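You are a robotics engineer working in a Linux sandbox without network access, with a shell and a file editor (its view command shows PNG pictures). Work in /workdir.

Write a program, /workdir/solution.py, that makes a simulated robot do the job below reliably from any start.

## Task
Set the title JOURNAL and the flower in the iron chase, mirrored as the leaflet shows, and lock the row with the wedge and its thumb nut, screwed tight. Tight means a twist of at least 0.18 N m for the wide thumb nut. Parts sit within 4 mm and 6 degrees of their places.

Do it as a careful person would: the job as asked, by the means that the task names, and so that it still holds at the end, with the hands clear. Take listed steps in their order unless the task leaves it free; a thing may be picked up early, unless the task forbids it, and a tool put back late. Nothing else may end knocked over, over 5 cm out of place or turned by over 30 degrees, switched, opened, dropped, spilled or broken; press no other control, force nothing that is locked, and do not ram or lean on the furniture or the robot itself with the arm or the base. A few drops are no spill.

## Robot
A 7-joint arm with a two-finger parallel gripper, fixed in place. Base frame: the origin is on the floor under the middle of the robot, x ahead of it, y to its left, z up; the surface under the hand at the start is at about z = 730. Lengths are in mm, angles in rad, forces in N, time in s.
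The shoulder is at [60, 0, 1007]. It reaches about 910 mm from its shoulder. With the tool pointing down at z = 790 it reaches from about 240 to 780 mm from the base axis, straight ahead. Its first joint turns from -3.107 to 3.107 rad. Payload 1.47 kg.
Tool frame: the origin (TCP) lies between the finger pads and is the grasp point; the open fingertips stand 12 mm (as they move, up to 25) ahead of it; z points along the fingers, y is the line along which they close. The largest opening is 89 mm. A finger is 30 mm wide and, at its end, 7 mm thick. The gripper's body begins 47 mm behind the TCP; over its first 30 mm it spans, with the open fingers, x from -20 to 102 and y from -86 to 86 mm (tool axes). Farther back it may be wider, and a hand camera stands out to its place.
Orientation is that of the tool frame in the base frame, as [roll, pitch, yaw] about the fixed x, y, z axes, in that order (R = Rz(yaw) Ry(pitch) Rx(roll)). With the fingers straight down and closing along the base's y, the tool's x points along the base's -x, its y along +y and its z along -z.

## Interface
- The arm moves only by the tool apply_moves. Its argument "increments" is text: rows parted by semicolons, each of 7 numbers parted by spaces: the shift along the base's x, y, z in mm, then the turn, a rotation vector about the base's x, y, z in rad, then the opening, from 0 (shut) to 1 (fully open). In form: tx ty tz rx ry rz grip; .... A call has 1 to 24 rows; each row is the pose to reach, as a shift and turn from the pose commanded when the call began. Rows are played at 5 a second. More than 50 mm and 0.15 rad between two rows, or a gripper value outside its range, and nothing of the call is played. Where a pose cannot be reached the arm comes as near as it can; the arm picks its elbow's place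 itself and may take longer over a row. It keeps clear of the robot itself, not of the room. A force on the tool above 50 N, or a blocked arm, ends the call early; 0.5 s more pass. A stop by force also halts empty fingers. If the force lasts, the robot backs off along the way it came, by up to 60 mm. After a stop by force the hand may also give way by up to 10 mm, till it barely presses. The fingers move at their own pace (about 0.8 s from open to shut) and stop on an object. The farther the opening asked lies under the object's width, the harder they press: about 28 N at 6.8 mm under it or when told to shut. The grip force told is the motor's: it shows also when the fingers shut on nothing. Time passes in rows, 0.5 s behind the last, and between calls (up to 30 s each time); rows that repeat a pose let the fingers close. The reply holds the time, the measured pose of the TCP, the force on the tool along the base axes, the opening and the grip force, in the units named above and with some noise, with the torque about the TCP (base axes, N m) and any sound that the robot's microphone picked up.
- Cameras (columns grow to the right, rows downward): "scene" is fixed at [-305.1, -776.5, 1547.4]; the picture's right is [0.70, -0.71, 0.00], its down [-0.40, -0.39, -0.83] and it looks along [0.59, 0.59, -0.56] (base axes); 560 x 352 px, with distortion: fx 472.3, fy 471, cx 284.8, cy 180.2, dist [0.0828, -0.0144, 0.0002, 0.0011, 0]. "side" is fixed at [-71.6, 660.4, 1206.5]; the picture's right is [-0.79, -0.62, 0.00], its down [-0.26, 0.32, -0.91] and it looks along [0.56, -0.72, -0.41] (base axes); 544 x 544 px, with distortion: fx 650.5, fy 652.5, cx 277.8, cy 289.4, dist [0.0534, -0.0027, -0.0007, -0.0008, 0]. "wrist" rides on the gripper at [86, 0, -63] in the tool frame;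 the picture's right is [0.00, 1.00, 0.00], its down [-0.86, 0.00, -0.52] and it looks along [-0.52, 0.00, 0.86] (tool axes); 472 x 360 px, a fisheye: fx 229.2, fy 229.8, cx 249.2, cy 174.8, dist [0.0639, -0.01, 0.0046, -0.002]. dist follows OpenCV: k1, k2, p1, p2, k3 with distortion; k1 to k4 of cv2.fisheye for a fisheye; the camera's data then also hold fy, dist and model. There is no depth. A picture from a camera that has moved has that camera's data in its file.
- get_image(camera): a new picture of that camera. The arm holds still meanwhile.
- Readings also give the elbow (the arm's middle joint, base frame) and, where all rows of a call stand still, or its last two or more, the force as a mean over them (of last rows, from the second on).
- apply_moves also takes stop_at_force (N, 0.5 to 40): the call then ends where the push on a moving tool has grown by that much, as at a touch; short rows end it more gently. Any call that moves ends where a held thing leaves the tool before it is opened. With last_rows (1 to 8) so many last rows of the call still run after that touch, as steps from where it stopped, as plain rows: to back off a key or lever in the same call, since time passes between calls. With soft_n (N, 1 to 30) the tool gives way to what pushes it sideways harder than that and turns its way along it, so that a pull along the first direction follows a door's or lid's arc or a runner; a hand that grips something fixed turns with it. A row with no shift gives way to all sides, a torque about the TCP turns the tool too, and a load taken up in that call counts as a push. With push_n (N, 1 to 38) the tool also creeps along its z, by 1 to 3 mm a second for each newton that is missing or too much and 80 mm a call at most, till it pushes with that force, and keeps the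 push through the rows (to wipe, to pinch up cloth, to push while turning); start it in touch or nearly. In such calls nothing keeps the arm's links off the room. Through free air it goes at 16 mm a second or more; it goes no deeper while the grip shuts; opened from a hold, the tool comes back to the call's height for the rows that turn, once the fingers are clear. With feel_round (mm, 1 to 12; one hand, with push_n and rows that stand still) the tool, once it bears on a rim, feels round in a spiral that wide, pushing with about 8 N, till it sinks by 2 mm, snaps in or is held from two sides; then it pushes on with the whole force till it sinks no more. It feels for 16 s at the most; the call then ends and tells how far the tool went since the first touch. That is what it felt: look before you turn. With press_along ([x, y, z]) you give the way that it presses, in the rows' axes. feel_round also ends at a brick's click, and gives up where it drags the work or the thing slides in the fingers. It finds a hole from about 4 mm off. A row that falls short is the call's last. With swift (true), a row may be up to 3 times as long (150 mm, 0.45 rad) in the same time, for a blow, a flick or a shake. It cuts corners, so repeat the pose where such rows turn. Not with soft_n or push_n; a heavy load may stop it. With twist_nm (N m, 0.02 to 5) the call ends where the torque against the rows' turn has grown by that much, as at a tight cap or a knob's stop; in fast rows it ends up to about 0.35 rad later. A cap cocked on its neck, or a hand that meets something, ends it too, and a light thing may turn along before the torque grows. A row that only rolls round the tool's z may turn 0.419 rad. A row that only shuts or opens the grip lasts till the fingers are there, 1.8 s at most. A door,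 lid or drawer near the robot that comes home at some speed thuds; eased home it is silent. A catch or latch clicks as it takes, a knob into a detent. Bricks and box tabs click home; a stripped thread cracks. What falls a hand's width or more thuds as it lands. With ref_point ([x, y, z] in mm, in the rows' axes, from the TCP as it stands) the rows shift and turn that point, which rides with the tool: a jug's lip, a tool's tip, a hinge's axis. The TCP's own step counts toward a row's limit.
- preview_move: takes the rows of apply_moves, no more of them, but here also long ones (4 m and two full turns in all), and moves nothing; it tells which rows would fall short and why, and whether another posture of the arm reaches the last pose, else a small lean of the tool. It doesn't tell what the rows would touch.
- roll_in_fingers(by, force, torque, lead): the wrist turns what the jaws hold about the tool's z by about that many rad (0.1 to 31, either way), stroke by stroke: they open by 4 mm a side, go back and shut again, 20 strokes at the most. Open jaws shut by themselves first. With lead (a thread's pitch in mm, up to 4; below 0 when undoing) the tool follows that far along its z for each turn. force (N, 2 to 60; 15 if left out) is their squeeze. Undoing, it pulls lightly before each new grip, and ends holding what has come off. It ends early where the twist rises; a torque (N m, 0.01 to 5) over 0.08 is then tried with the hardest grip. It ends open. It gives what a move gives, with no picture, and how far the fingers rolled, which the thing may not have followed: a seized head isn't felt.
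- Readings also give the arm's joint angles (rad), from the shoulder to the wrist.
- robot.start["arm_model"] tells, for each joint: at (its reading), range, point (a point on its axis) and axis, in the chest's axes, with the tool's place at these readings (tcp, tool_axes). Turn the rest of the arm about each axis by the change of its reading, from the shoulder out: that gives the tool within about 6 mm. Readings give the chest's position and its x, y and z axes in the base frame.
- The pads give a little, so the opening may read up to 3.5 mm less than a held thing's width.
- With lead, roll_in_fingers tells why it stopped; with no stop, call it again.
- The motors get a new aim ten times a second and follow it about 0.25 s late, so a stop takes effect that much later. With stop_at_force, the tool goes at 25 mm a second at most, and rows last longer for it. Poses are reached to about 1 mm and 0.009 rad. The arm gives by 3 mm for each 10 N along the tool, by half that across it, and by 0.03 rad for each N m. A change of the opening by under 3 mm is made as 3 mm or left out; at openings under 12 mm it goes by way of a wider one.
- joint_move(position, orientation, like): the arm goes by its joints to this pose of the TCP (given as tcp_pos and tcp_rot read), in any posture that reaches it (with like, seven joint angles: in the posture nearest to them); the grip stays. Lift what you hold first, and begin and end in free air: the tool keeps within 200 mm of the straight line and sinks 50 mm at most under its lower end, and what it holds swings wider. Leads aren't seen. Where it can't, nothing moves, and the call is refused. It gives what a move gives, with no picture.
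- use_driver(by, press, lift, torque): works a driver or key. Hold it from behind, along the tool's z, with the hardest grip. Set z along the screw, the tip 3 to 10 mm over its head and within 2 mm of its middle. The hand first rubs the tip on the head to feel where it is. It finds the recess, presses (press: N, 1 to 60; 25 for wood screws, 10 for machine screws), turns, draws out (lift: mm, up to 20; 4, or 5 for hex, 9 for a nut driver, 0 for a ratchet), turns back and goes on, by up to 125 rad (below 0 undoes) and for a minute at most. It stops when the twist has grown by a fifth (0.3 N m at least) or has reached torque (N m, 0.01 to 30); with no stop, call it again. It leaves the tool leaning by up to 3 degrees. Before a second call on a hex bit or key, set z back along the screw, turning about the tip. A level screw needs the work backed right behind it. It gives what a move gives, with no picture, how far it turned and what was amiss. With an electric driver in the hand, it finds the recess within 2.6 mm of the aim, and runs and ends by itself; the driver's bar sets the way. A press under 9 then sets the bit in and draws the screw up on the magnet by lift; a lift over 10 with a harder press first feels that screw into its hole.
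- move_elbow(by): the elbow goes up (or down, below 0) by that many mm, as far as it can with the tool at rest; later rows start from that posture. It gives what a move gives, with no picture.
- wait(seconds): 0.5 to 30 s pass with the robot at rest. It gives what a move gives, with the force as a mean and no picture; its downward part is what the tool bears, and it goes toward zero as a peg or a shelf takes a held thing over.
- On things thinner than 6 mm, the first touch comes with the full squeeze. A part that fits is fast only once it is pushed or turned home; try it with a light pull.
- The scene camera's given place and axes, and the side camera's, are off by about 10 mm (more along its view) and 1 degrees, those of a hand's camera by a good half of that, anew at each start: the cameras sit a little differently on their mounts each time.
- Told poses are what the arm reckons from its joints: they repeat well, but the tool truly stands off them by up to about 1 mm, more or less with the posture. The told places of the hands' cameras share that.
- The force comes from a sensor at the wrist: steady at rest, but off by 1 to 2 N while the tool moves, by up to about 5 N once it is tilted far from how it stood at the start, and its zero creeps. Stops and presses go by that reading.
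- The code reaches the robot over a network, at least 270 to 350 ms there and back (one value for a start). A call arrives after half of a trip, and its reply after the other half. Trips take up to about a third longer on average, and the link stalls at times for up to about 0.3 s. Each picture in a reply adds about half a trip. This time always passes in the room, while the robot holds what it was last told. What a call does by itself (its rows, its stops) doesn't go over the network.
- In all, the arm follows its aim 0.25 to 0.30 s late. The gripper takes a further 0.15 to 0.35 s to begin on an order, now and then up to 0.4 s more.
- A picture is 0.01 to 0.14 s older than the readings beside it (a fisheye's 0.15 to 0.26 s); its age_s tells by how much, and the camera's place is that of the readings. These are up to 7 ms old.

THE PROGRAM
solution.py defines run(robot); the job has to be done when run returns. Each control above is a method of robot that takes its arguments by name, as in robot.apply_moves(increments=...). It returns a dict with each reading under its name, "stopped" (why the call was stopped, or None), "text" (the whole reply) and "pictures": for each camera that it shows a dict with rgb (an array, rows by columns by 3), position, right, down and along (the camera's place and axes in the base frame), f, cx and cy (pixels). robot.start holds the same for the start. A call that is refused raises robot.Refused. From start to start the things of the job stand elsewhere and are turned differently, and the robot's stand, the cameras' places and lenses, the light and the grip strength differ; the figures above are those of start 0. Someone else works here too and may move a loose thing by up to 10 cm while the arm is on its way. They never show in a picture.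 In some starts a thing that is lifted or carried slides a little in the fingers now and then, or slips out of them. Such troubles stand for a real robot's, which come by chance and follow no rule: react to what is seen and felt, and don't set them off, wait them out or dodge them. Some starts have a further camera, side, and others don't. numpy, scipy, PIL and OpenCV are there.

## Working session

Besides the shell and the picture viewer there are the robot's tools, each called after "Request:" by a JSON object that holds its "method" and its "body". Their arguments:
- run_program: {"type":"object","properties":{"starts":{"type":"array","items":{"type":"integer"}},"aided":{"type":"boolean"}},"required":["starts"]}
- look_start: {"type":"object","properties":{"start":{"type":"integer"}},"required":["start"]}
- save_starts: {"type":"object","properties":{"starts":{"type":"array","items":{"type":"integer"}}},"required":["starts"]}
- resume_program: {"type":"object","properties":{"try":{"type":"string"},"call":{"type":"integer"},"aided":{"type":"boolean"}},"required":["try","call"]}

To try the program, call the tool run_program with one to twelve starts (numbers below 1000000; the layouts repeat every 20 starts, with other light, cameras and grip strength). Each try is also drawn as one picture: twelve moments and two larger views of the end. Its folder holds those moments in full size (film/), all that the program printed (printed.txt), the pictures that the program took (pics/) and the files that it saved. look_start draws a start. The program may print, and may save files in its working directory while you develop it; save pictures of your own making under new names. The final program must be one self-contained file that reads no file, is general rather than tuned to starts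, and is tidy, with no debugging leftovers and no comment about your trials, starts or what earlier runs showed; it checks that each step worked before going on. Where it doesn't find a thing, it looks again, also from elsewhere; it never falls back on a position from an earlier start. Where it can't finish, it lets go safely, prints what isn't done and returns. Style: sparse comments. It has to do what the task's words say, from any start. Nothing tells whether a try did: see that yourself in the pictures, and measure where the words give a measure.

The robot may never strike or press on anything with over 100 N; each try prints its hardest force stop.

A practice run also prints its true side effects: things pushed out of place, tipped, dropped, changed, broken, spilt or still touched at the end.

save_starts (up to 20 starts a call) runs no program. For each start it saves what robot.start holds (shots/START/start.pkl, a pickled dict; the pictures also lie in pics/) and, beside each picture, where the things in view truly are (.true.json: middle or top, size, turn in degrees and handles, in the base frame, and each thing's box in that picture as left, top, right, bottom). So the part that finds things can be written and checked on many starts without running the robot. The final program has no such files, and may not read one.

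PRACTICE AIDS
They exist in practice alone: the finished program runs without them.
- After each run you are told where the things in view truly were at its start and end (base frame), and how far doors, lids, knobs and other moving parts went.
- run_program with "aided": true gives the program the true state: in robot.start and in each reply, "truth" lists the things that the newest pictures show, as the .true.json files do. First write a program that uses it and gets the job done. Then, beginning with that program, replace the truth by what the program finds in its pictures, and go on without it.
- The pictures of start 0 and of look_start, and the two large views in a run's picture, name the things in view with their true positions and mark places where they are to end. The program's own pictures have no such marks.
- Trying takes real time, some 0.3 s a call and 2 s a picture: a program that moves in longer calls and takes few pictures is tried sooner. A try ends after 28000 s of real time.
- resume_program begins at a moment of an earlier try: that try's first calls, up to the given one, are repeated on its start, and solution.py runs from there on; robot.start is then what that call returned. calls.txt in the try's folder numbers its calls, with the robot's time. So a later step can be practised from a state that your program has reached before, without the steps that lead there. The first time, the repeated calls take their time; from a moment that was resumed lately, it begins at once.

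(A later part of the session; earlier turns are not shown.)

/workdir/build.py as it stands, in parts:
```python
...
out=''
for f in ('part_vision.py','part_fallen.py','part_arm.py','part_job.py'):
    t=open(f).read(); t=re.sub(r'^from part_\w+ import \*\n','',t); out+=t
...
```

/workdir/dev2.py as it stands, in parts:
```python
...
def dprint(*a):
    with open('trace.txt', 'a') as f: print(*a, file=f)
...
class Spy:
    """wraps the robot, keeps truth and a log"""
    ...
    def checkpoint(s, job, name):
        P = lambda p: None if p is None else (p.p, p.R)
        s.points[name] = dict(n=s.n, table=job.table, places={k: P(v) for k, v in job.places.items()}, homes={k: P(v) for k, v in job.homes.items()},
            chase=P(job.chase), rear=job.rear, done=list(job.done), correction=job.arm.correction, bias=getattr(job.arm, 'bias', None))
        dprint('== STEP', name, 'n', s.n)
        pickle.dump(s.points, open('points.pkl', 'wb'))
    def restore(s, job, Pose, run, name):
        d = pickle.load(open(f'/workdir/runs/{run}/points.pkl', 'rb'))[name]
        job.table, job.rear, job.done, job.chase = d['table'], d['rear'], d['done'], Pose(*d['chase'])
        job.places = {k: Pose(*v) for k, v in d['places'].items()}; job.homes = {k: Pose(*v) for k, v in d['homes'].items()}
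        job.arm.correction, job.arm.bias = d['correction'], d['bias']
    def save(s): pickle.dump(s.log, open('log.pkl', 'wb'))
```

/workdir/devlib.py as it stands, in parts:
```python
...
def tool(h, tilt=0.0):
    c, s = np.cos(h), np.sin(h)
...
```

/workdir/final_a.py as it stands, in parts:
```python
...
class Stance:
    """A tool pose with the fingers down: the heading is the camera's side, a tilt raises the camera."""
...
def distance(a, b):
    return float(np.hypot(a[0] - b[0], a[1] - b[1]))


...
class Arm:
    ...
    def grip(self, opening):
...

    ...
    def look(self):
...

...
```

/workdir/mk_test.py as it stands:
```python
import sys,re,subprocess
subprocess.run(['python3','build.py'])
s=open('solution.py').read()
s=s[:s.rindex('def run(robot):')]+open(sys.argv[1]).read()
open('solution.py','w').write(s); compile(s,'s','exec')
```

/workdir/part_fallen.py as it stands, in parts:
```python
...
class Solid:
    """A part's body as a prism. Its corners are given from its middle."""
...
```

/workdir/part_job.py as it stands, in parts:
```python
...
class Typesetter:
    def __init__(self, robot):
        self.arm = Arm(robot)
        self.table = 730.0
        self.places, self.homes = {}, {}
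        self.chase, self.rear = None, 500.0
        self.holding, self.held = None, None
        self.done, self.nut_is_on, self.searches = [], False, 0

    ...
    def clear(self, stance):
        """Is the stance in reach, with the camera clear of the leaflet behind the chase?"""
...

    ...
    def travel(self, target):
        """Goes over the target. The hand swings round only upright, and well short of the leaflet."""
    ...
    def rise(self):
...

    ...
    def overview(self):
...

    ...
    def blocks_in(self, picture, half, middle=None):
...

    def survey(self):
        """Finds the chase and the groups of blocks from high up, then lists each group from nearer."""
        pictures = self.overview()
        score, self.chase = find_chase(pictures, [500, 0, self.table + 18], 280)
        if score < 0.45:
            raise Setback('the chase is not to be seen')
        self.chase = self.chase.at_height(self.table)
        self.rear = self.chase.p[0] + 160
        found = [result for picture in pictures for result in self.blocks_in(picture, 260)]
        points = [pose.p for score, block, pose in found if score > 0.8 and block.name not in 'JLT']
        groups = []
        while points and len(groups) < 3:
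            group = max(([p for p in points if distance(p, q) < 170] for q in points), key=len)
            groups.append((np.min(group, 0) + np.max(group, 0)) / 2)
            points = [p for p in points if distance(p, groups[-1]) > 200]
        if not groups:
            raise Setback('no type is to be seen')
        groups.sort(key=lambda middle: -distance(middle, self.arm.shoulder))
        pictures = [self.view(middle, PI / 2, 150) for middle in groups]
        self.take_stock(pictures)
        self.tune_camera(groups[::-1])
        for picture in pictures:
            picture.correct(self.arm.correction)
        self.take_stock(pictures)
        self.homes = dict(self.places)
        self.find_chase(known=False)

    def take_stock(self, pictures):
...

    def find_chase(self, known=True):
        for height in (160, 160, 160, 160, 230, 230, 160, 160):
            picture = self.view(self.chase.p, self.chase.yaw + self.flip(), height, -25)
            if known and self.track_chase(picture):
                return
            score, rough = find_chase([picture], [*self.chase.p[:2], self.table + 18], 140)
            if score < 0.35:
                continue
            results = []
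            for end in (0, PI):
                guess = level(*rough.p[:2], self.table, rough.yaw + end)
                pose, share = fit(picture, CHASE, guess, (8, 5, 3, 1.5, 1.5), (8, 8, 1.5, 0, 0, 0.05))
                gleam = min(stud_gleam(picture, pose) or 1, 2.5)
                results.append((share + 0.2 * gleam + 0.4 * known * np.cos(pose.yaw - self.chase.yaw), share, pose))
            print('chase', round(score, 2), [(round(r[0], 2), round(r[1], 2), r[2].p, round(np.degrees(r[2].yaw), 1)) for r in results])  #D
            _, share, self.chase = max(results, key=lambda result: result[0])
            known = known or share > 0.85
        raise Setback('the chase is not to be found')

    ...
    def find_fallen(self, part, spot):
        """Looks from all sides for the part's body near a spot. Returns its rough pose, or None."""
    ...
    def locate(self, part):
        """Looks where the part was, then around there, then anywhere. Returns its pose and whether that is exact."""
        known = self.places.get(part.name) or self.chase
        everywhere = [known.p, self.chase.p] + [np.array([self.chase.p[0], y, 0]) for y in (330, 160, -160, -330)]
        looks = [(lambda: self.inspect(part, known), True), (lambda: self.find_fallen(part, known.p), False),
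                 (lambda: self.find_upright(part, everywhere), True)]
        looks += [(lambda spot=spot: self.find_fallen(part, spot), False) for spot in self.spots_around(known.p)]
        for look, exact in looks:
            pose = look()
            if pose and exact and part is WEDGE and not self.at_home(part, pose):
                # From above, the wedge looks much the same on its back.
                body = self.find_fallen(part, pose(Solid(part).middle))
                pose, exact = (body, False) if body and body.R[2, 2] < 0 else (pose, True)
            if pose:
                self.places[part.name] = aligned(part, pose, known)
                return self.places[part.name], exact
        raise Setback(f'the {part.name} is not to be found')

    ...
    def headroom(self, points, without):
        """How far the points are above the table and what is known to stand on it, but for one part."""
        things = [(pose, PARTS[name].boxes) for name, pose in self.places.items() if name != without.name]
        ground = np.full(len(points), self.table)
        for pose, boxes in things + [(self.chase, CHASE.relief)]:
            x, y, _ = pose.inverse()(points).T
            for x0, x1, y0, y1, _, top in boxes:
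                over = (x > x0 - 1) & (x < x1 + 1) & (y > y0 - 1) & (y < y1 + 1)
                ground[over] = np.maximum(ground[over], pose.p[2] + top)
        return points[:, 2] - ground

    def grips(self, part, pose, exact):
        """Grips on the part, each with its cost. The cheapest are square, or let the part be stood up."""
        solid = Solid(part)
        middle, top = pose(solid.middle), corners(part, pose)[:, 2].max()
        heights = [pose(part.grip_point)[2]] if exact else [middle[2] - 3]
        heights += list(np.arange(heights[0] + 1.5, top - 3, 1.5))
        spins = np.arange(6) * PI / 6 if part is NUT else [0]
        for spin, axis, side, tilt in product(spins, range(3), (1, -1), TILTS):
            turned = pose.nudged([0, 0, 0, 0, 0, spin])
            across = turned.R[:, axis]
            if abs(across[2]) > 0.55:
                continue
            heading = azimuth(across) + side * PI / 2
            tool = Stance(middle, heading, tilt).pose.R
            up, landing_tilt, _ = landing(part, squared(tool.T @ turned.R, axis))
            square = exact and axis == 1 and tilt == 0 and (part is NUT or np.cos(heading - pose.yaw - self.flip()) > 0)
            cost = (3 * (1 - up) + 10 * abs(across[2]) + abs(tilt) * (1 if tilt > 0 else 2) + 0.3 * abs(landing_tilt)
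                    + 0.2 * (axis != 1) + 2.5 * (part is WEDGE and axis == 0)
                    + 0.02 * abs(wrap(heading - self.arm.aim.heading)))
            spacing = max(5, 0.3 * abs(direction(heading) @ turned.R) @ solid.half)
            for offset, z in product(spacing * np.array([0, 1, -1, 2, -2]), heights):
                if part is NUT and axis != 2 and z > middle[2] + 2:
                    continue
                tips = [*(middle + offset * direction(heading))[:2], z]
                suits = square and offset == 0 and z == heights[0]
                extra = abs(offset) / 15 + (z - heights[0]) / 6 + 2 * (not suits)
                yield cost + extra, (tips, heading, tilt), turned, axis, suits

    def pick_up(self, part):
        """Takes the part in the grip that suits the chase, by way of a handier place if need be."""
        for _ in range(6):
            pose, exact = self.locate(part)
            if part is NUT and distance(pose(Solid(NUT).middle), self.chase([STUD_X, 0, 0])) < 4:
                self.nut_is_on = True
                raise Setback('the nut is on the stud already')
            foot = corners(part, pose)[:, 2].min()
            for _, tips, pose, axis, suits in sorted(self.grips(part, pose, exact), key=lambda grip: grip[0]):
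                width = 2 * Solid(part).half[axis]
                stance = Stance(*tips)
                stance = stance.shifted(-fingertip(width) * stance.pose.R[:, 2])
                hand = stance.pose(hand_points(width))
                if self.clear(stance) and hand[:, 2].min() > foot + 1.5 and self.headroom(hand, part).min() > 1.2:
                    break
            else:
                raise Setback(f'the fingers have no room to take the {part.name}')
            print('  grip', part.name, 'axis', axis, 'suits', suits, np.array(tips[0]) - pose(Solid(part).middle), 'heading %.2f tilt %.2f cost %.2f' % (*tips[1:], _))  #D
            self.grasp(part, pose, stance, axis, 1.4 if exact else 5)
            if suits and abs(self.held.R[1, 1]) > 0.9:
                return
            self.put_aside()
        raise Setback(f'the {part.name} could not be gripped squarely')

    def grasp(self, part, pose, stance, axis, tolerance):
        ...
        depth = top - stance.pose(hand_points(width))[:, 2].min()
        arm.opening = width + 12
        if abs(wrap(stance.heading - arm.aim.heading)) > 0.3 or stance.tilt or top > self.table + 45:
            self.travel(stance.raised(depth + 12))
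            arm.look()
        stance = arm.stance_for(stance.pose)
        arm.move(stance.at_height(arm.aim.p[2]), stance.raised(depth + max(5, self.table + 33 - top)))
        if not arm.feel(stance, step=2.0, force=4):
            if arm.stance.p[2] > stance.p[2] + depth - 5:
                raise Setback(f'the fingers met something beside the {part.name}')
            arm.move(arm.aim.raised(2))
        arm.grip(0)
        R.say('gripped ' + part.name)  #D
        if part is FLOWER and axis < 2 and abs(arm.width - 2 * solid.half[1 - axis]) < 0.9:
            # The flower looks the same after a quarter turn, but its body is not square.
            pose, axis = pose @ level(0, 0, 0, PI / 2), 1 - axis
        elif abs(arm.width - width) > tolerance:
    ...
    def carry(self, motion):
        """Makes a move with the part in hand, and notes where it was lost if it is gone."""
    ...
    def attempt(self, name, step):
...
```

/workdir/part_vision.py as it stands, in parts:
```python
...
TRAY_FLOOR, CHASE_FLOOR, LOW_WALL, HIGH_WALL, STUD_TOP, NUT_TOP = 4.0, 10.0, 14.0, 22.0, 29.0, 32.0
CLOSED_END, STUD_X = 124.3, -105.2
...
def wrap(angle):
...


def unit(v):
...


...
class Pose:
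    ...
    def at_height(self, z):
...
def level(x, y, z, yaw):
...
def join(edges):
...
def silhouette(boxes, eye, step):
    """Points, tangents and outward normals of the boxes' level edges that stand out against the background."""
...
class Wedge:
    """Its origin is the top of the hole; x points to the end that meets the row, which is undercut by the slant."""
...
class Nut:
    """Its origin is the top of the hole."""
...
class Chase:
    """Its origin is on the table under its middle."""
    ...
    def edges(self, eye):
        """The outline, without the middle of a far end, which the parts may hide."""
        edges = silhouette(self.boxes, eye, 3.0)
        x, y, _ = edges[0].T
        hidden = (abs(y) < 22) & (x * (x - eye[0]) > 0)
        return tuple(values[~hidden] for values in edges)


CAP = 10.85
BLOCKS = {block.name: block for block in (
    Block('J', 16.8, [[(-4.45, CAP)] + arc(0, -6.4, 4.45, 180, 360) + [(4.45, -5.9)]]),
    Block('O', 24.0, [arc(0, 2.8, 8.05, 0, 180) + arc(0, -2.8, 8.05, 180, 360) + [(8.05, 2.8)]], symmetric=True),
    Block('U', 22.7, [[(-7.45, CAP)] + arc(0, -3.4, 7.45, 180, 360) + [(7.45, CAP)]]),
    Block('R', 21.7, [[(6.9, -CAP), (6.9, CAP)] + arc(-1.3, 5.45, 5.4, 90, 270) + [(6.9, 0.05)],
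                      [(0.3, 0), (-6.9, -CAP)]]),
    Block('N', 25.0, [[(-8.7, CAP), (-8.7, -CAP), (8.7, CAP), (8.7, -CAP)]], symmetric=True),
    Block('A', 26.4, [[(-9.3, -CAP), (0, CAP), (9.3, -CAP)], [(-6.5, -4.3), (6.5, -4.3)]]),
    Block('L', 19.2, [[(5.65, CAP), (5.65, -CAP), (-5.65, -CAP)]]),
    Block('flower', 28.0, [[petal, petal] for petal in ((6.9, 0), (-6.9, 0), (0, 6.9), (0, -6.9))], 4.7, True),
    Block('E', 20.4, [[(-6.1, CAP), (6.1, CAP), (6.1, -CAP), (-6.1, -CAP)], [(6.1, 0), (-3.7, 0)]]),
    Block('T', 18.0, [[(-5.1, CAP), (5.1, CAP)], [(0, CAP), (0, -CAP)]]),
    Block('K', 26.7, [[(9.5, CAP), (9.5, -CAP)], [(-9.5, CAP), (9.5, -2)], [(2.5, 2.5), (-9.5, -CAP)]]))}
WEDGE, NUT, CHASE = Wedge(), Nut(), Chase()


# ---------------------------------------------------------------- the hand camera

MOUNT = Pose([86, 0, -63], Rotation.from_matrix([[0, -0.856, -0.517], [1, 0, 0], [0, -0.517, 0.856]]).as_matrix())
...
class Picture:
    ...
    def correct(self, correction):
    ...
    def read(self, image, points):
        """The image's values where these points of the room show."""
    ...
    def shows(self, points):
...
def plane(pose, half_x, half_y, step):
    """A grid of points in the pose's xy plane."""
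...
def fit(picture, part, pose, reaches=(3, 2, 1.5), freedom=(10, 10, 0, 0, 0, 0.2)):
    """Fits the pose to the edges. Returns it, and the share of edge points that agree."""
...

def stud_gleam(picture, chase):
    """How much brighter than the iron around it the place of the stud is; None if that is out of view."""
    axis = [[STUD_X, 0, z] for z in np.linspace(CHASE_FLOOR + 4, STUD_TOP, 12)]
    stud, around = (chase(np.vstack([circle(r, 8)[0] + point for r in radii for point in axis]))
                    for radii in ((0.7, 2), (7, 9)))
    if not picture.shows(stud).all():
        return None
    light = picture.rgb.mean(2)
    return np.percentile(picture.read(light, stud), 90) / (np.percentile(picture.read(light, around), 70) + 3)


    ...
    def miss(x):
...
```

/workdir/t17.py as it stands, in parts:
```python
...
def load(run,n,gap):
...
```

View /workdir/v/a.png

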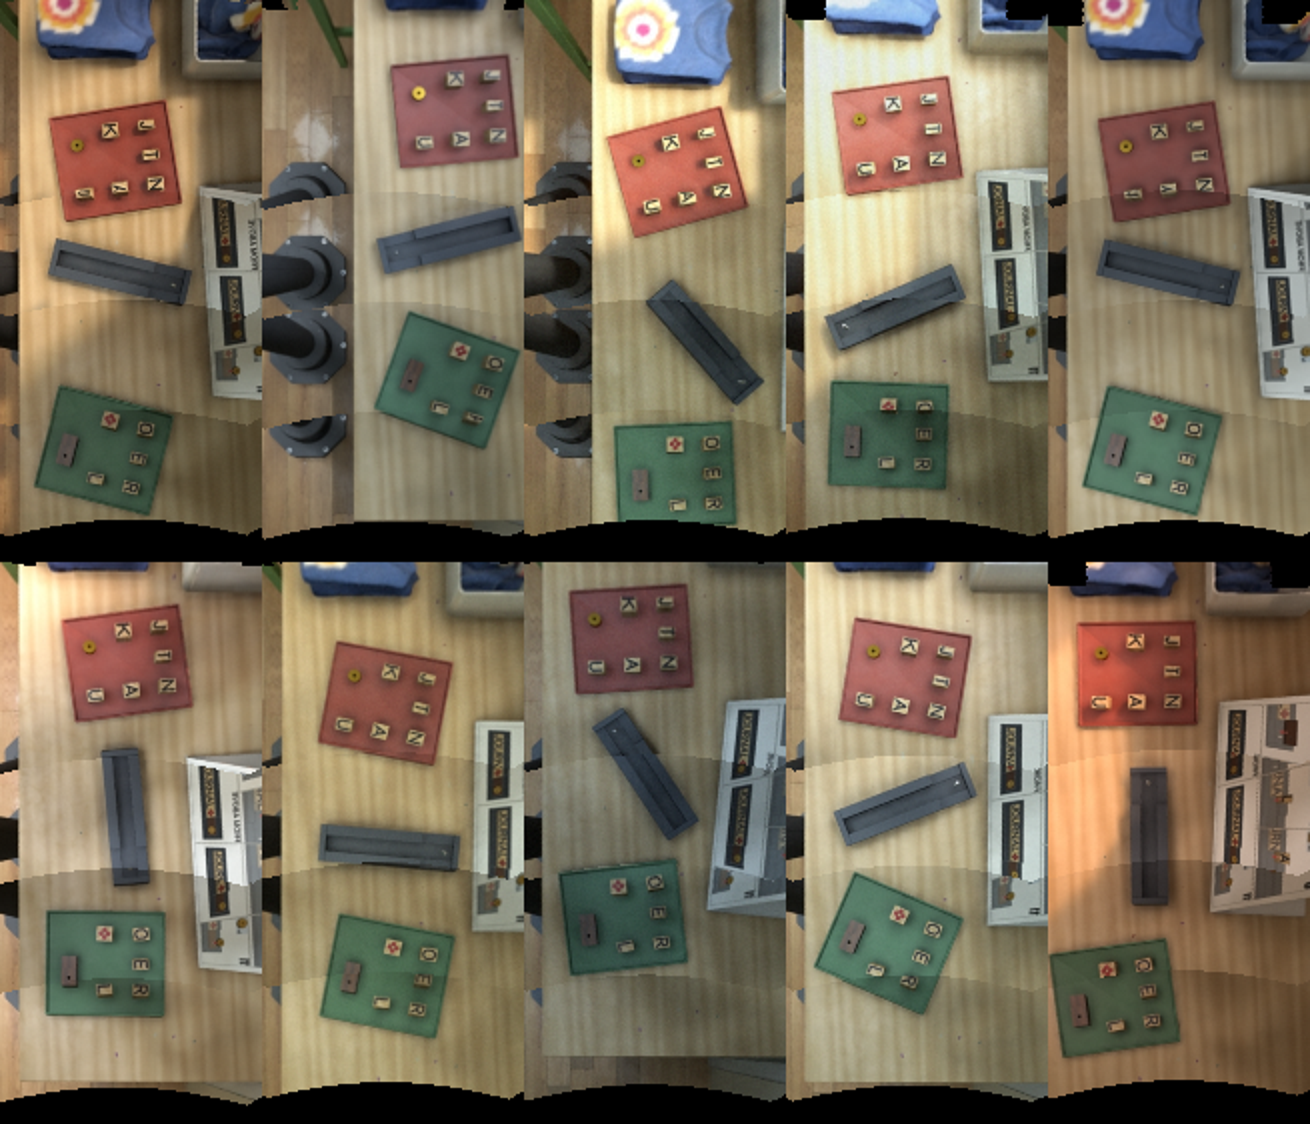

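```bash
cd /workdir
python3 - <<'E'
def sub(f,a,b):
    s=open(f).read(); assert s.count(a)==1,(f,a,s.count(a)); open(f,'w').write(s.replace(a,b))
sub('part_vision.py','''        return tuple(values[~hidden] for values in edges)

''','''        return tuple(values[~hidden] for values in edges)

    def contrast(self, rgb, seen):
        warmth = (rgb[..., :2].max(-1) - rgb[..., 2]) / (rgb.sum(-1) + 10)
        return np.percentile(warmth[seen], 70) - warmth - 0.11


class Tray:
    """Its origin is on the table under its middle."""
    channel = 'colour'
    boxes = np.array([[-120, 120, -105, 105, 0, 9]])
    relief = np.array([[-120, 120, -105, 105, 0, TRAY_FLOOR], [-121, -113, -106, 106, 0, 9], [113, 121, -106, 106, 0, 9],
                       [-121, 121, -106, -98, 0, 9], [-121, 121, 98, 106, 0, 9]])

    def edges(self, eye):
        return silhouette(self.boxes, eye, 6.0)

    def contrast(self, rgb, seen):
        redness = np.log((rgb[..., 0] + 10) / (rgb[..., 1] + 10))
        return abs(redness - np.median(redness[seen])) - 0.17

''')
sub('part_vision.py',"WEDGE, NUT, CHASE = Wedge(), Nut(), Chase()","WEDGE, NUT, CHASE, TRAY = Wedge(), Nut(), Chase(), Tray()")
s=open('part_vision.py').read()
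a=s.index('def find_chase('); b=s.index('def stud_gleam')
s=s[:a]+'''def find_slab(pictures, slab, middle, half):
    """Searches for the chase or a tray by its colour and size. Returns a score and a pose, maybe end for end."""
    step, (length, width) = 2.5, slab.boxes[0, [1, 3]]
    points = plane(level(*middle, 0), half + 150, half + 150, step)
    likely, steepest = np.zeros(points.shape[:2], np.float32), np.full(points.shape[:2], 0.45)
    for picture in pictures:
        steep = -unit(points - picture.eye)[..., 2] * picture.shows(points)
        better = steep > steepest
        if better.any():
            contrast = slab.contrast(picture.read(picture.rgb, points), steep > 0.45)
            likely[better], steepest[better] = np.clip(contrast[better] / 0.04, -1, 1), steep[better]
    best = 0.0, None
    grid = plane(Pose(), 180, 180, step)
    for yaw in np.radians(np.arange(0, 180, 3)):
        x, y = abs(level(0, 0, 0, -yaw)(grid)[..., :2]).transpose(2, 0, 1)
        beyond, beside = np.maximum(x - length, y - width), y > width + 3
        inside, outside = (beyond < -2) & (beyond > -16), (beyond > 3) & (beyond < 14)
        kernel = np.zeros(x.shape, np.float32)
        for zone, weight in ((inside, 0.5), (outside & beside, -0.35), (outside & ~beside, -0.15)):
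            kernel[zone] = weight / zone.sum()
        score = cv2.filter2D(likely, -1, kernel, borderType=cv2.BORDER_CONSTANT)
        place = np.unravel_index(score.argmax(), score.shape)
        if score[place] > best[0]:
            best = float(score[place]), level(*points[place], yaw)
    return best


'''+s[b:]
open('part_vision.py','w').write(s)
sub('part_job.py',"find_chase(pictures, [500","find_slab(pictures, CHASE, [500")
sub('part_job.py',"find_chase([picture], [*","find_slab([picture], CHASE, [*")
E
cat > t28.py <<'E'
from part_job import *
import pickle
for run,g,P,tr in pickle.load(open('t27.pkl','rb')):
    ps=[Picture(*x,P['correction']) for x in g]; row=[]
    for t in tr.values():
        mid=np.mean([h[0] for h in P['homes'].values() if distance(h[0],t['centre'])<130],0)
        sc,pose=find_slab(ps[:4],TRAY,[*mid[:2],P['table']+9],100); pose=pose.at_height(P['table'])
        e=lambda p:'(%.1f %.1f %.1f)'%(*(p.p[:2]-t['centre'][:2]),np.degrees(wrap(2*(p.yaw-np.radians(t['yaw']+90)))/2))
        p=min(ps[:4],key=lambda p:distance(p.tool.p,pose.p))
        f,sh=fit(p,TRAY,pose,(4,2,1.5),(5,5,0,0,0,0.04))
        p=min(ps[4:],key=lambda p:distance(p.tool.p,pose.p))
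        f2,sh2=fit(p,TRAY,pose,(5,3,1.5),(5,5,0,0,0,0.04))
        row.append('%.2f %s %s %.2f %s %.2f'%(sc,e(pose),e(f),sh,e(f2),sh2))
    print(run[-2:],' | '.join(row))
E
python3 t28.py
```

```text
42 1.00 (-0.2 0.6 0.0) (-4.1 2.9 0.1) 0.72 (0.3 -0.7 -0.0) 0.49 | 0.98 (1.5 -3.2 1.0) (0.4 -1.4 0.3) 0.51 (0.1 -1.3 0.4) 0.51
43 0.93 (-0.7 -1.3 0.0) (1.4 -0.9 -0.1) 0.49 (0.7 1.2 -1.3) 0.32 | 0.99 (-1.3 -0.1 0.0) (-2.9 2.7 0.5) 0.69 (-2.9 -0.7 1.1) 0.44
52 0.99 (-2.5 1.2 0.0) (2.3 0.7 -0.4) 0.47 (0.2 0.6 -0.4) 0.51 | 0.99 (-0.2 1.9 -1.0) (-0.6 1.4 -0.3) 0.65 (0.5 1.2 -0.2) 0.51
53 0.98 (-0.8 2.6 -1.0) (-1.2 1.8 -0.5) 0.50 (-0.3 0.8 -0.3) 0.51 | 0.98 (-0.9 2.9 1.0) (-1.4 4.0 -0.3) 0.73 (-1.0 0.7 -0.3) 0.56
54 1.00 (1.0 0.7 1.0) (3.6 1.4 -0.1) 0.75 (2.8 -1.8 1.2) 0.28 | 1.00 (-0.5 0.8 0.0) (-0.1 0.4 -0.4) 0.65 (-0.1 -0.6 -0.3) 0.73
55 0.99 (0.9 1.0 -1.0) (0.0 -0.1 -0.3) 0.50 (1.1 -0.7 -0.2) 0.49 | 0.97 (-0.8 2.2 1.0) (-0.9 0.5 -0.2) 0.50 (0.1 0.1 -0.3) 0.51
56 1.00 (-1.4 -0.5 0.0) (0.0 0.2 -0.2) 0.50 (1.4 -0.5 -0.2) 0.50 | 0.73 (-0.8 -1.4 0.0) (-0.4 2.6 0.5) 0.61 (0.2 -0.4 0.7) 0.49
57 0.99 (1.1 0.8 0.0) (2.7 -0.2 0.4) 0.50 (-0.5 -0.7 0.5) 0.49 | 0.96 (-1.1 -0.3 -1.0) (-0.6 -0.2 -0.1) 0.52 (-2.1 -0.8 -0.4) 0.49
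58 0.99 (-0.6 1.6 1.0) (-4.2 1.2 0.0) 0.50 (-0.0 1.2 0.0) 0.51 | 0.99 (-1.3 2.2 -1.0) (-0.6 1.8 0.3) 0.66 (-0.8 0.8 0.3) 0.55
59 0.99 (-0.5 -1.4 1.0) (0.2 0.1 0.2) 0.62 (-5.5 -0.3 0.2) 0.54 | 0.99 (-1.8 2.4 -1.0) (-3.8 2.0 -1.3) 0.47 (-1.3 4.2 -0.5) 0.44
60 1.00 (0.1 1.9 1.0) (-0.2 1.3 0.1) 0.55 (-3.6 0.2 -0.0) 0.35 | 0.99 (0.7 1.4 1.0) (-2.1 1.0 0.2) 0.50 (0.5 1.4 1.0) 0.35
61 1.00 (-2.2 -0.4 1.0) (-1.9 1.0 0.1) 0.54 (-0.7 1.4 -0.4) 0.51 | 1.00 (-0.7 1.0 -1.0) (-1.9 3.2 -0.2) 0.69 (-0.3 0.5 -0.1) 0.49
62 1.00 (1.0 1.9 0.0) (1.0 3.3 0.2) 0.76 (1.5 0.6 0.0) 0.52 | 0.98 (1.7 -2.6 1.0) (0.9 -1.7 0.5) 0.47 (2.6 -2.3 -1.2) 0.29
63 0.99 (-0.2 2.5 0.0) (-1.6 2.2 0.5) 0.71 (0.0 -0.5 0.6) 0.50 | 0.93 (-2.2 -0.3 0.0) (-1.6 1.3 -0.5) 0.49 (-1.0 2.5 -1.2) 0.40
64 0.97 (-0.8 0.5 2.0) (-1.1 0.8 0.6) 0.50 (-0.0 0.1 0.5) 0.48 | 1.00 (-0.4 1.0 0.0) (-1.1 0.1 -0.1) 0.53 (-0.9 -0.3 -0.1) 0.50
65 0.99 (0.2 -0.6 -1.0) (-0.3 -0.5 -0.2) 0.49 (-0.7 -0.4 -0.3) 0.53 | 0.99 (-0.3 1.0 -1.0) (-0.4 0.3 0.2) 0.59 (-0.0 -0.1 0.3) 0.52
66 0.99 (-1.0 1.0 1.0) (-4.2 0.9 0.2) 0.50 (-0.4 0.9 0.3) 0.51 | 0.97 (0.3 -1.0 -1.0) (0.2 0.3 0.2) 0.62 (-1.8 0.2 0.2) 0.48
67 0.96 (-3.2 3.4 1.0) (-2.2 1.7 -0.1) 0.51 (-4.2 1.1 -0.1) 0.49 | 1.00 (-3.7 3.4 0.0) (-3.3 1.1 0.4) 0.49 (-1.5 1.0 0.3) 0.49
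68 0.99 (0.4 1.9 2.0) (1.7 2.9 0.6) 0.62 (2.2 0.2 0.6) 0.51 | 0.98 (-1.0 -1.0 1.0) (0.9 0.3 0.1) 0.46 (-0.4 -0.4 0.0) 0.54
69 0.95 (-0.8 -0.6 1.0) (0.0 0.0 0.6) 0.55 (-0.5 -0.4 0.5) 0.52 | 0.99 (0.2 0.3 0.0) (0.1 0.5 0.3) 0.49 (1.2 -0.0 0.4) 0.50
70 0.99 (-1.8 1.7 -1.0) (-0.8 1.8 -0.0) 0.57 (0.1 1.2 -0.0) 0.49 | 0.99 (-0.2 2.0 1.0) (-0.5 0.9 0.3) 0.52 (0.7 0.9 0.3) 0.50
71 0.99 (-1.8 1.5 1.0) (-2.7 -0.6 0.5) 0.40 (-0.8 -0.6 0.4) 0.51 | 0.98 (-2.5 -2.0 1.0) (-1.9 -2.1 0.5) 0.49 (-1.6 -1.6 0.5) 0.50
72 0.98 (-1.4 3.7 -1.0) (0.1 0.4 -0.1) 0.50 (-0.7 2.6 -1.9) 0.28 | 0.99 (0.4 0.4 0.0) (-0.4 3.2 -0.2) 0.68 (-3.5 -1.1 -0.2) 0.54
73 0.99 (-1.5 -1.8 -1.0) (0.1 -0.9 -0.3) 0.51 (1.4 -1.0 -0.3) 0.51 | 0.99 (-2.2 -0.0 1.0) (-1.5 2.4 -0.1) 0.84 (-4.0 -1.6 -0.1) 0.53
74 1.00 (-0.9 1.4 1.0) (0.0 4.1 0.4) 0.69 (-0.1 0.6 0.3) 0.49 | 1.00 (-1.0 2.8 0.0) (-0.8 1.6 -0.0) 0.59 (-0.3 1.4 -0.0) 0.57
75 0.98 (-0.4 1.2 -1.0) (0.7 -0.1 -0.2) 0.47 (-3.3 0.0 -0.1) 0.54 | 0.97 (0.4 1.6 1.0) (0.5 0.5 -0.2) 0.50 (1.0 -0.3 -0.2) 0.50
76 0.81 (-1.8 1.0 0.0) (-0.3 5.7 0.6) 0.64 (0.8 2.1 0.6) 0.49 | 1.00 (1.2 4.7 0.0) (-0.1 3.0 -0.3) 0.50 (1.3 2.5 -0.3) 0.50
46 0.99 (-1.1 -0.5 1.0) (-1.6 0.4 0.1) 0.61 (-1.0 -0.4 0.1) 0.51 | 0.98 (0.9 -1.2 -1.0) (0.7 0.2 0.1) 0.59 (0.9 -1.2 -1.0) 0.00
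47 0.97 (-1.7 -0.0 1.0) (-0.4 0.7 -0.4) 0.52 (-3.2 0.5 -0.2) 0.60 | 1.00 (0.7 0.3 0.0) (-0.6 0.2 0.2) 0.65 (-3.4 0.2 0.2) 0.54
48 0.99 (-0.1 1.8 2.0) (0.7 1.8 0.3) 0.79 (1.0 -0.2 0.7) 0.49 | 0.99 (-1.3 -0.5 1.0) (0.5 0.6 0.1) 0.47 (-0.6 0.0 0.1) 0.53
49 1.00 (0.2 -0.4 0.0) (-1.2 -0.3 0.0) 0.63 (0.4 0.7 -0.7) 0.40 | 0.91 (-1.2 -0.6 1.0) (-0.9 -1.1 0.1) 0.55 (-0.6 -0.3 0.3) 0.53
50 0.99 (-1.8 -0.1 1.0) (-2.4 -1.1 0.4) 0.50 (-1.3 -0.9 0.5) 0.49 | 0.99 (-2.4 -0.6 -1.0) (-1.5 -0.1 0.0) 0.51 (-4.7 -0.5 0.2) 0.48
51 0.99 (-1.0 2.6 1.0) (-0.6 1.1 0.6) 0.49 (-0.1 0.5 0.5) 0.52 | 0.99 (0.3 3.1 1.0) (0.3 1.3 0.5) 0.51 (1.2 1.0 0.6) 0.51
```

```bash
cd /workdir
python3 - <<'E'
def sub(f,a,b):
    s=open(f).read(); assert s.count(a)==1,(f,a,s.count(a)); open(f,'w').write(s.replace(a,b))
sub('part_vision.py','''    """Its origin is on the table under its middle."""
    channel = 'colour'
    boxes = np.array([[-120, 120, -105, 105, 0, 9]])
    relief = np.array([[-120, 120, -105, 105, 0, TRAY_FLOOR], [-121, -113, -106, 106, 0, 9], [113, 121, -106, 106, 0, 9],
                       [-121, 121, -106, -98, 0, 9], [-121, 121, 98, 106, 0, 9]])

    def edges(self, eye):
        return silhouette(self.boxes, eye, 6.0)
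''','''    """Its origin is on the table under its middle. The rims have a margin."""
    boxes = np.array([[-120, 120, -105, 105, 0, TRAY_FLOOR]])
    relief = np.array([boxes[0], [-123, -111, -108, 108, 0, 9], [111, 123, -108, 108, 0, 9],
                       [-123, 123, -108, -96, 0, 9], [-123, 123, 96, 108, 0, 9]])
''')
sub('part_vision.py',"np.arange(0, 180, 3)","np.arange(0, 180, 2)")
sub('part_job.py',"        self.places, self.homes = {}, {}\n","        self.places, self.homes, self.trays, self.misses = {}, {}, [], []\n")
sub('part_job.py','''        pictures = self.overview()
        score, self.chase = find_slab(pictures, CHASE''','''        overview = self.overview()
        score, self.chase = find_slab(overview, CHASE''')
sub('part_job.py',"for picture in pictures for result in self.blocks_in(picture, 260)","for picture in overview for result in self.blocks_in(picture, 260)")
sub('part_job.py','''        for picture in pictures:
            picture.correct(self.arm.correction)
        self.take_stock(pictures)
        self.homes = dict(self.places)
''','''        for picture in overview + pictures:
            picture.correct(self.arm.correction)
        self.take_stock(pictures)
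        self.homes = dict(self.places)
        trays = [find_slab(overview, TRAY, [*middle[:2], self.table + 9], 100) for middle in groups]
        self.trays = [pose.at_height(self.table) for score, pose in trays if score > 0.6]
        print('trays', [(round(s, 2), p and p.p) for s, p in trays])  #D
''')
sub('part_job.py','''        ground = np.full(len(points), self.table)
        for pose, boxes in things + [(self.chase, CHASE.relief)]:
''','''        things += [(self.chase, CHASE.relief)] + [(tray, TRAY.relief) for tray in self.trays]
        ground = np.full(len(points), self.table)
        for pose, boxes in things:
''')
sub('part_job.py','''                # From above, the wedge looks much the same on its back.
                body = self.find_fallen(part, pose(Solid(part).middle))
                pose, exact = (body, False) if body and body.R[2, 2] < 0 else (pose, True)
''','''                # From above, the wedge looks much the same when it leans or lies on its back.
                body = self.find_fallen(part, pose(Solid(part).middle))
                pose, exact = (body, False) if body and body.R[2, 2] < 0.996 else (pose, True)
''')
sub('part_job.py','''                    + 0.2 * (axis != 1) + 2.5 * (part is WEDGE and axis == 0)
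                    + 0.02 * abs(wrap(heading - self.arm.aim.heading)))
''','''                    + 0.2 * (axis != 1) + 2.5 * (part is WEDGE and axis == 0)
                    + 2 * sum((miss.R[:, 1] @ across) ** 2 for miss in self.misses if distance(miss.p, middle) < 30)
                    + 0.02 * abs(wrap(heading - self.arm.aim.heading)))
''')
sub('part_job.py','''            self.grasp(part, pose, stance, axis, 1.4 if exact else 5)
''','''            self.misses.append(stance.pose)
            self.grasp(part, pose, stance, axis, 1.4 if exact else 5 if part.name in BLOCKS else 2)
            self.misses.clear()
''')
sub('part_job.py',"stance.p[2] + depth - 5:","stance.p[2] + depth - 7:")
s=open('dev2.py').read()
s=s.replace("chase=P(job.chase), rear","trays=[P(t) for t in job.trays], chase=P(job.chase), rear").replace("        job.arm.correction, job.arm.bias =","        job.trays = [Pose(*t) for t in d.get('trays', [])]\n        job.arm.correction, job.arm.bias =")
open('dev2.py','w').write(s)
E
cat > wtest.py <<'E'
def run(robot):
    global R
    R = Spy(robot); job = Typesetter(R); arm = job.arm
    R.restore(job, Pose, '032_start59', 'wedge'); rng = np.random.default_rng(6)
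    job.trays = [level(426, 306, job.table, 0.05), level(444, -291, job.table, -0.15)]
    globals()['bprint'] = dprint
    def drop(part):
        home = job.homes[part.name].p; goal = job.chase([STUD_X, 0, 0])
        y = 190 if part is WEDGE else -175
        p = [rng.uniform(340, 420), y + rng.normal(0, 15)]
        st = Stance([*p[:2], job.table + rng.uniform(82, 100)], rng.uniform(1.5, 3.2), rng.uniform(-0.3, 0.5))
        job.carry(lambda: job.travel(st)); arm.grip(arm.width + 15); job.carry(lambda: arm.grip(0))
    try:
        for k in range(14):
            part = WEDGE if k < 8 else NUT
            ok = job.attempt('x', lambda: job.pick_up(part)); arm.look()
            dprint('== RESULT', k, ok, R.th[part.name]['tilt'], R.th['chase']['centre'], R.th['tray']['centre'])
            if not ok: break
            if k == 7: job.attempt('x', job.put_aside); continue
            try: drop(part)
            except Setback as e: dprint(e)
            job.rise()
    finally: R.save()
E
python3 mk_test.py wtest.py
```

```text
1536 lines
```

Request:
{"method": "resume_program", "body": {"try": "032_start59", "call": 216, "aided": true}}

```text
start 59: the program ran to its end; ended at 4457 s after 1672 calls; force stops 0; side effects: none; picture: runs/042_start59/film.png
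truly, at the start (base frame, mm): iron type chase middle [438.0, 54.0, 744.0], turned -23.0 degrees; letter j block middle [505.0, -360.0, 746.0], turned -95.0 degrees; letter o block middle [496.0, 253.0, 746.0], turned -92.0 degrees; letter u block middle [383.0, -226.0, 746.0], turned -96.0 degrees; letter r block middle [492.0, 369.0, 746.0], turned -90.0 degrees; letter n block middle [521.0, -245.0, 746.0], turned -94.0 degrees; letter a block middle [452.0, -235.0, 746.0], turned -95.0 degrees; letter l block middle [422.0, 366.0, 746.0], turned -92.0 degrees; flower ornament block middle [426.0, 250.0, 746.0], turned -86.0 degrees; dark wooden wedge middle [353.0, 323.0, 740.0], turned -88.0 degrees; wide thumb nut middle [369.0, -323.0, 739.0], turned -98.0 degrees; typesetting leaflet middle [710.0, -14.0, 863.0], turned -93.0 degrees; letter e block middle [494.0, 311.0, 746.0], turned -90.0 degrees; green type tray middle [424.0, 308.0, 734.0], turned -88.0 degrees
truly, at the end (base frame, mm): iron type chase middle [438.0, 54.0, 744.0], turned -23.0 degrees; letter j block middle [545.0, 8.0, 752.0], turned -23.0 degrees; letter o block middle [526.0, 16.0, 752.0], turned -23.0 degrees; letter u block middle [504.0, 25.0, 752.0], turned -23.0 degrees; letter r block middle [484.0, 34.0, 752.0], turned -23.0 degrees; letter n block middle [462.0, 43.0, 752.0], turned -23.0 degrees; letter a block middle [439.0, 54.0, 752.0], turned -23.0 degrees; letter l block middle [418.0, 63.0, 752.0], turned -23.0 degrees; flower ornament block middle [396.0, 72.0, 752.0], turned -24.0 degrees; dark wooden wedge middle [426.0, 251.0, 749.0], turned 0.0 degrees; wide thumb nut middle [369.0, -323.0, 739.0], turned -98.0 degrees; green type tray middle [424.0, 308.0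, 734.0], turned -88.0 degrees; letter e block middle [494.0, 311.0, 746.0], turned -90.0 degrees; typesetting leaflet middle [710.0, -14.0, 863.0], turned -93.0 degrees
```

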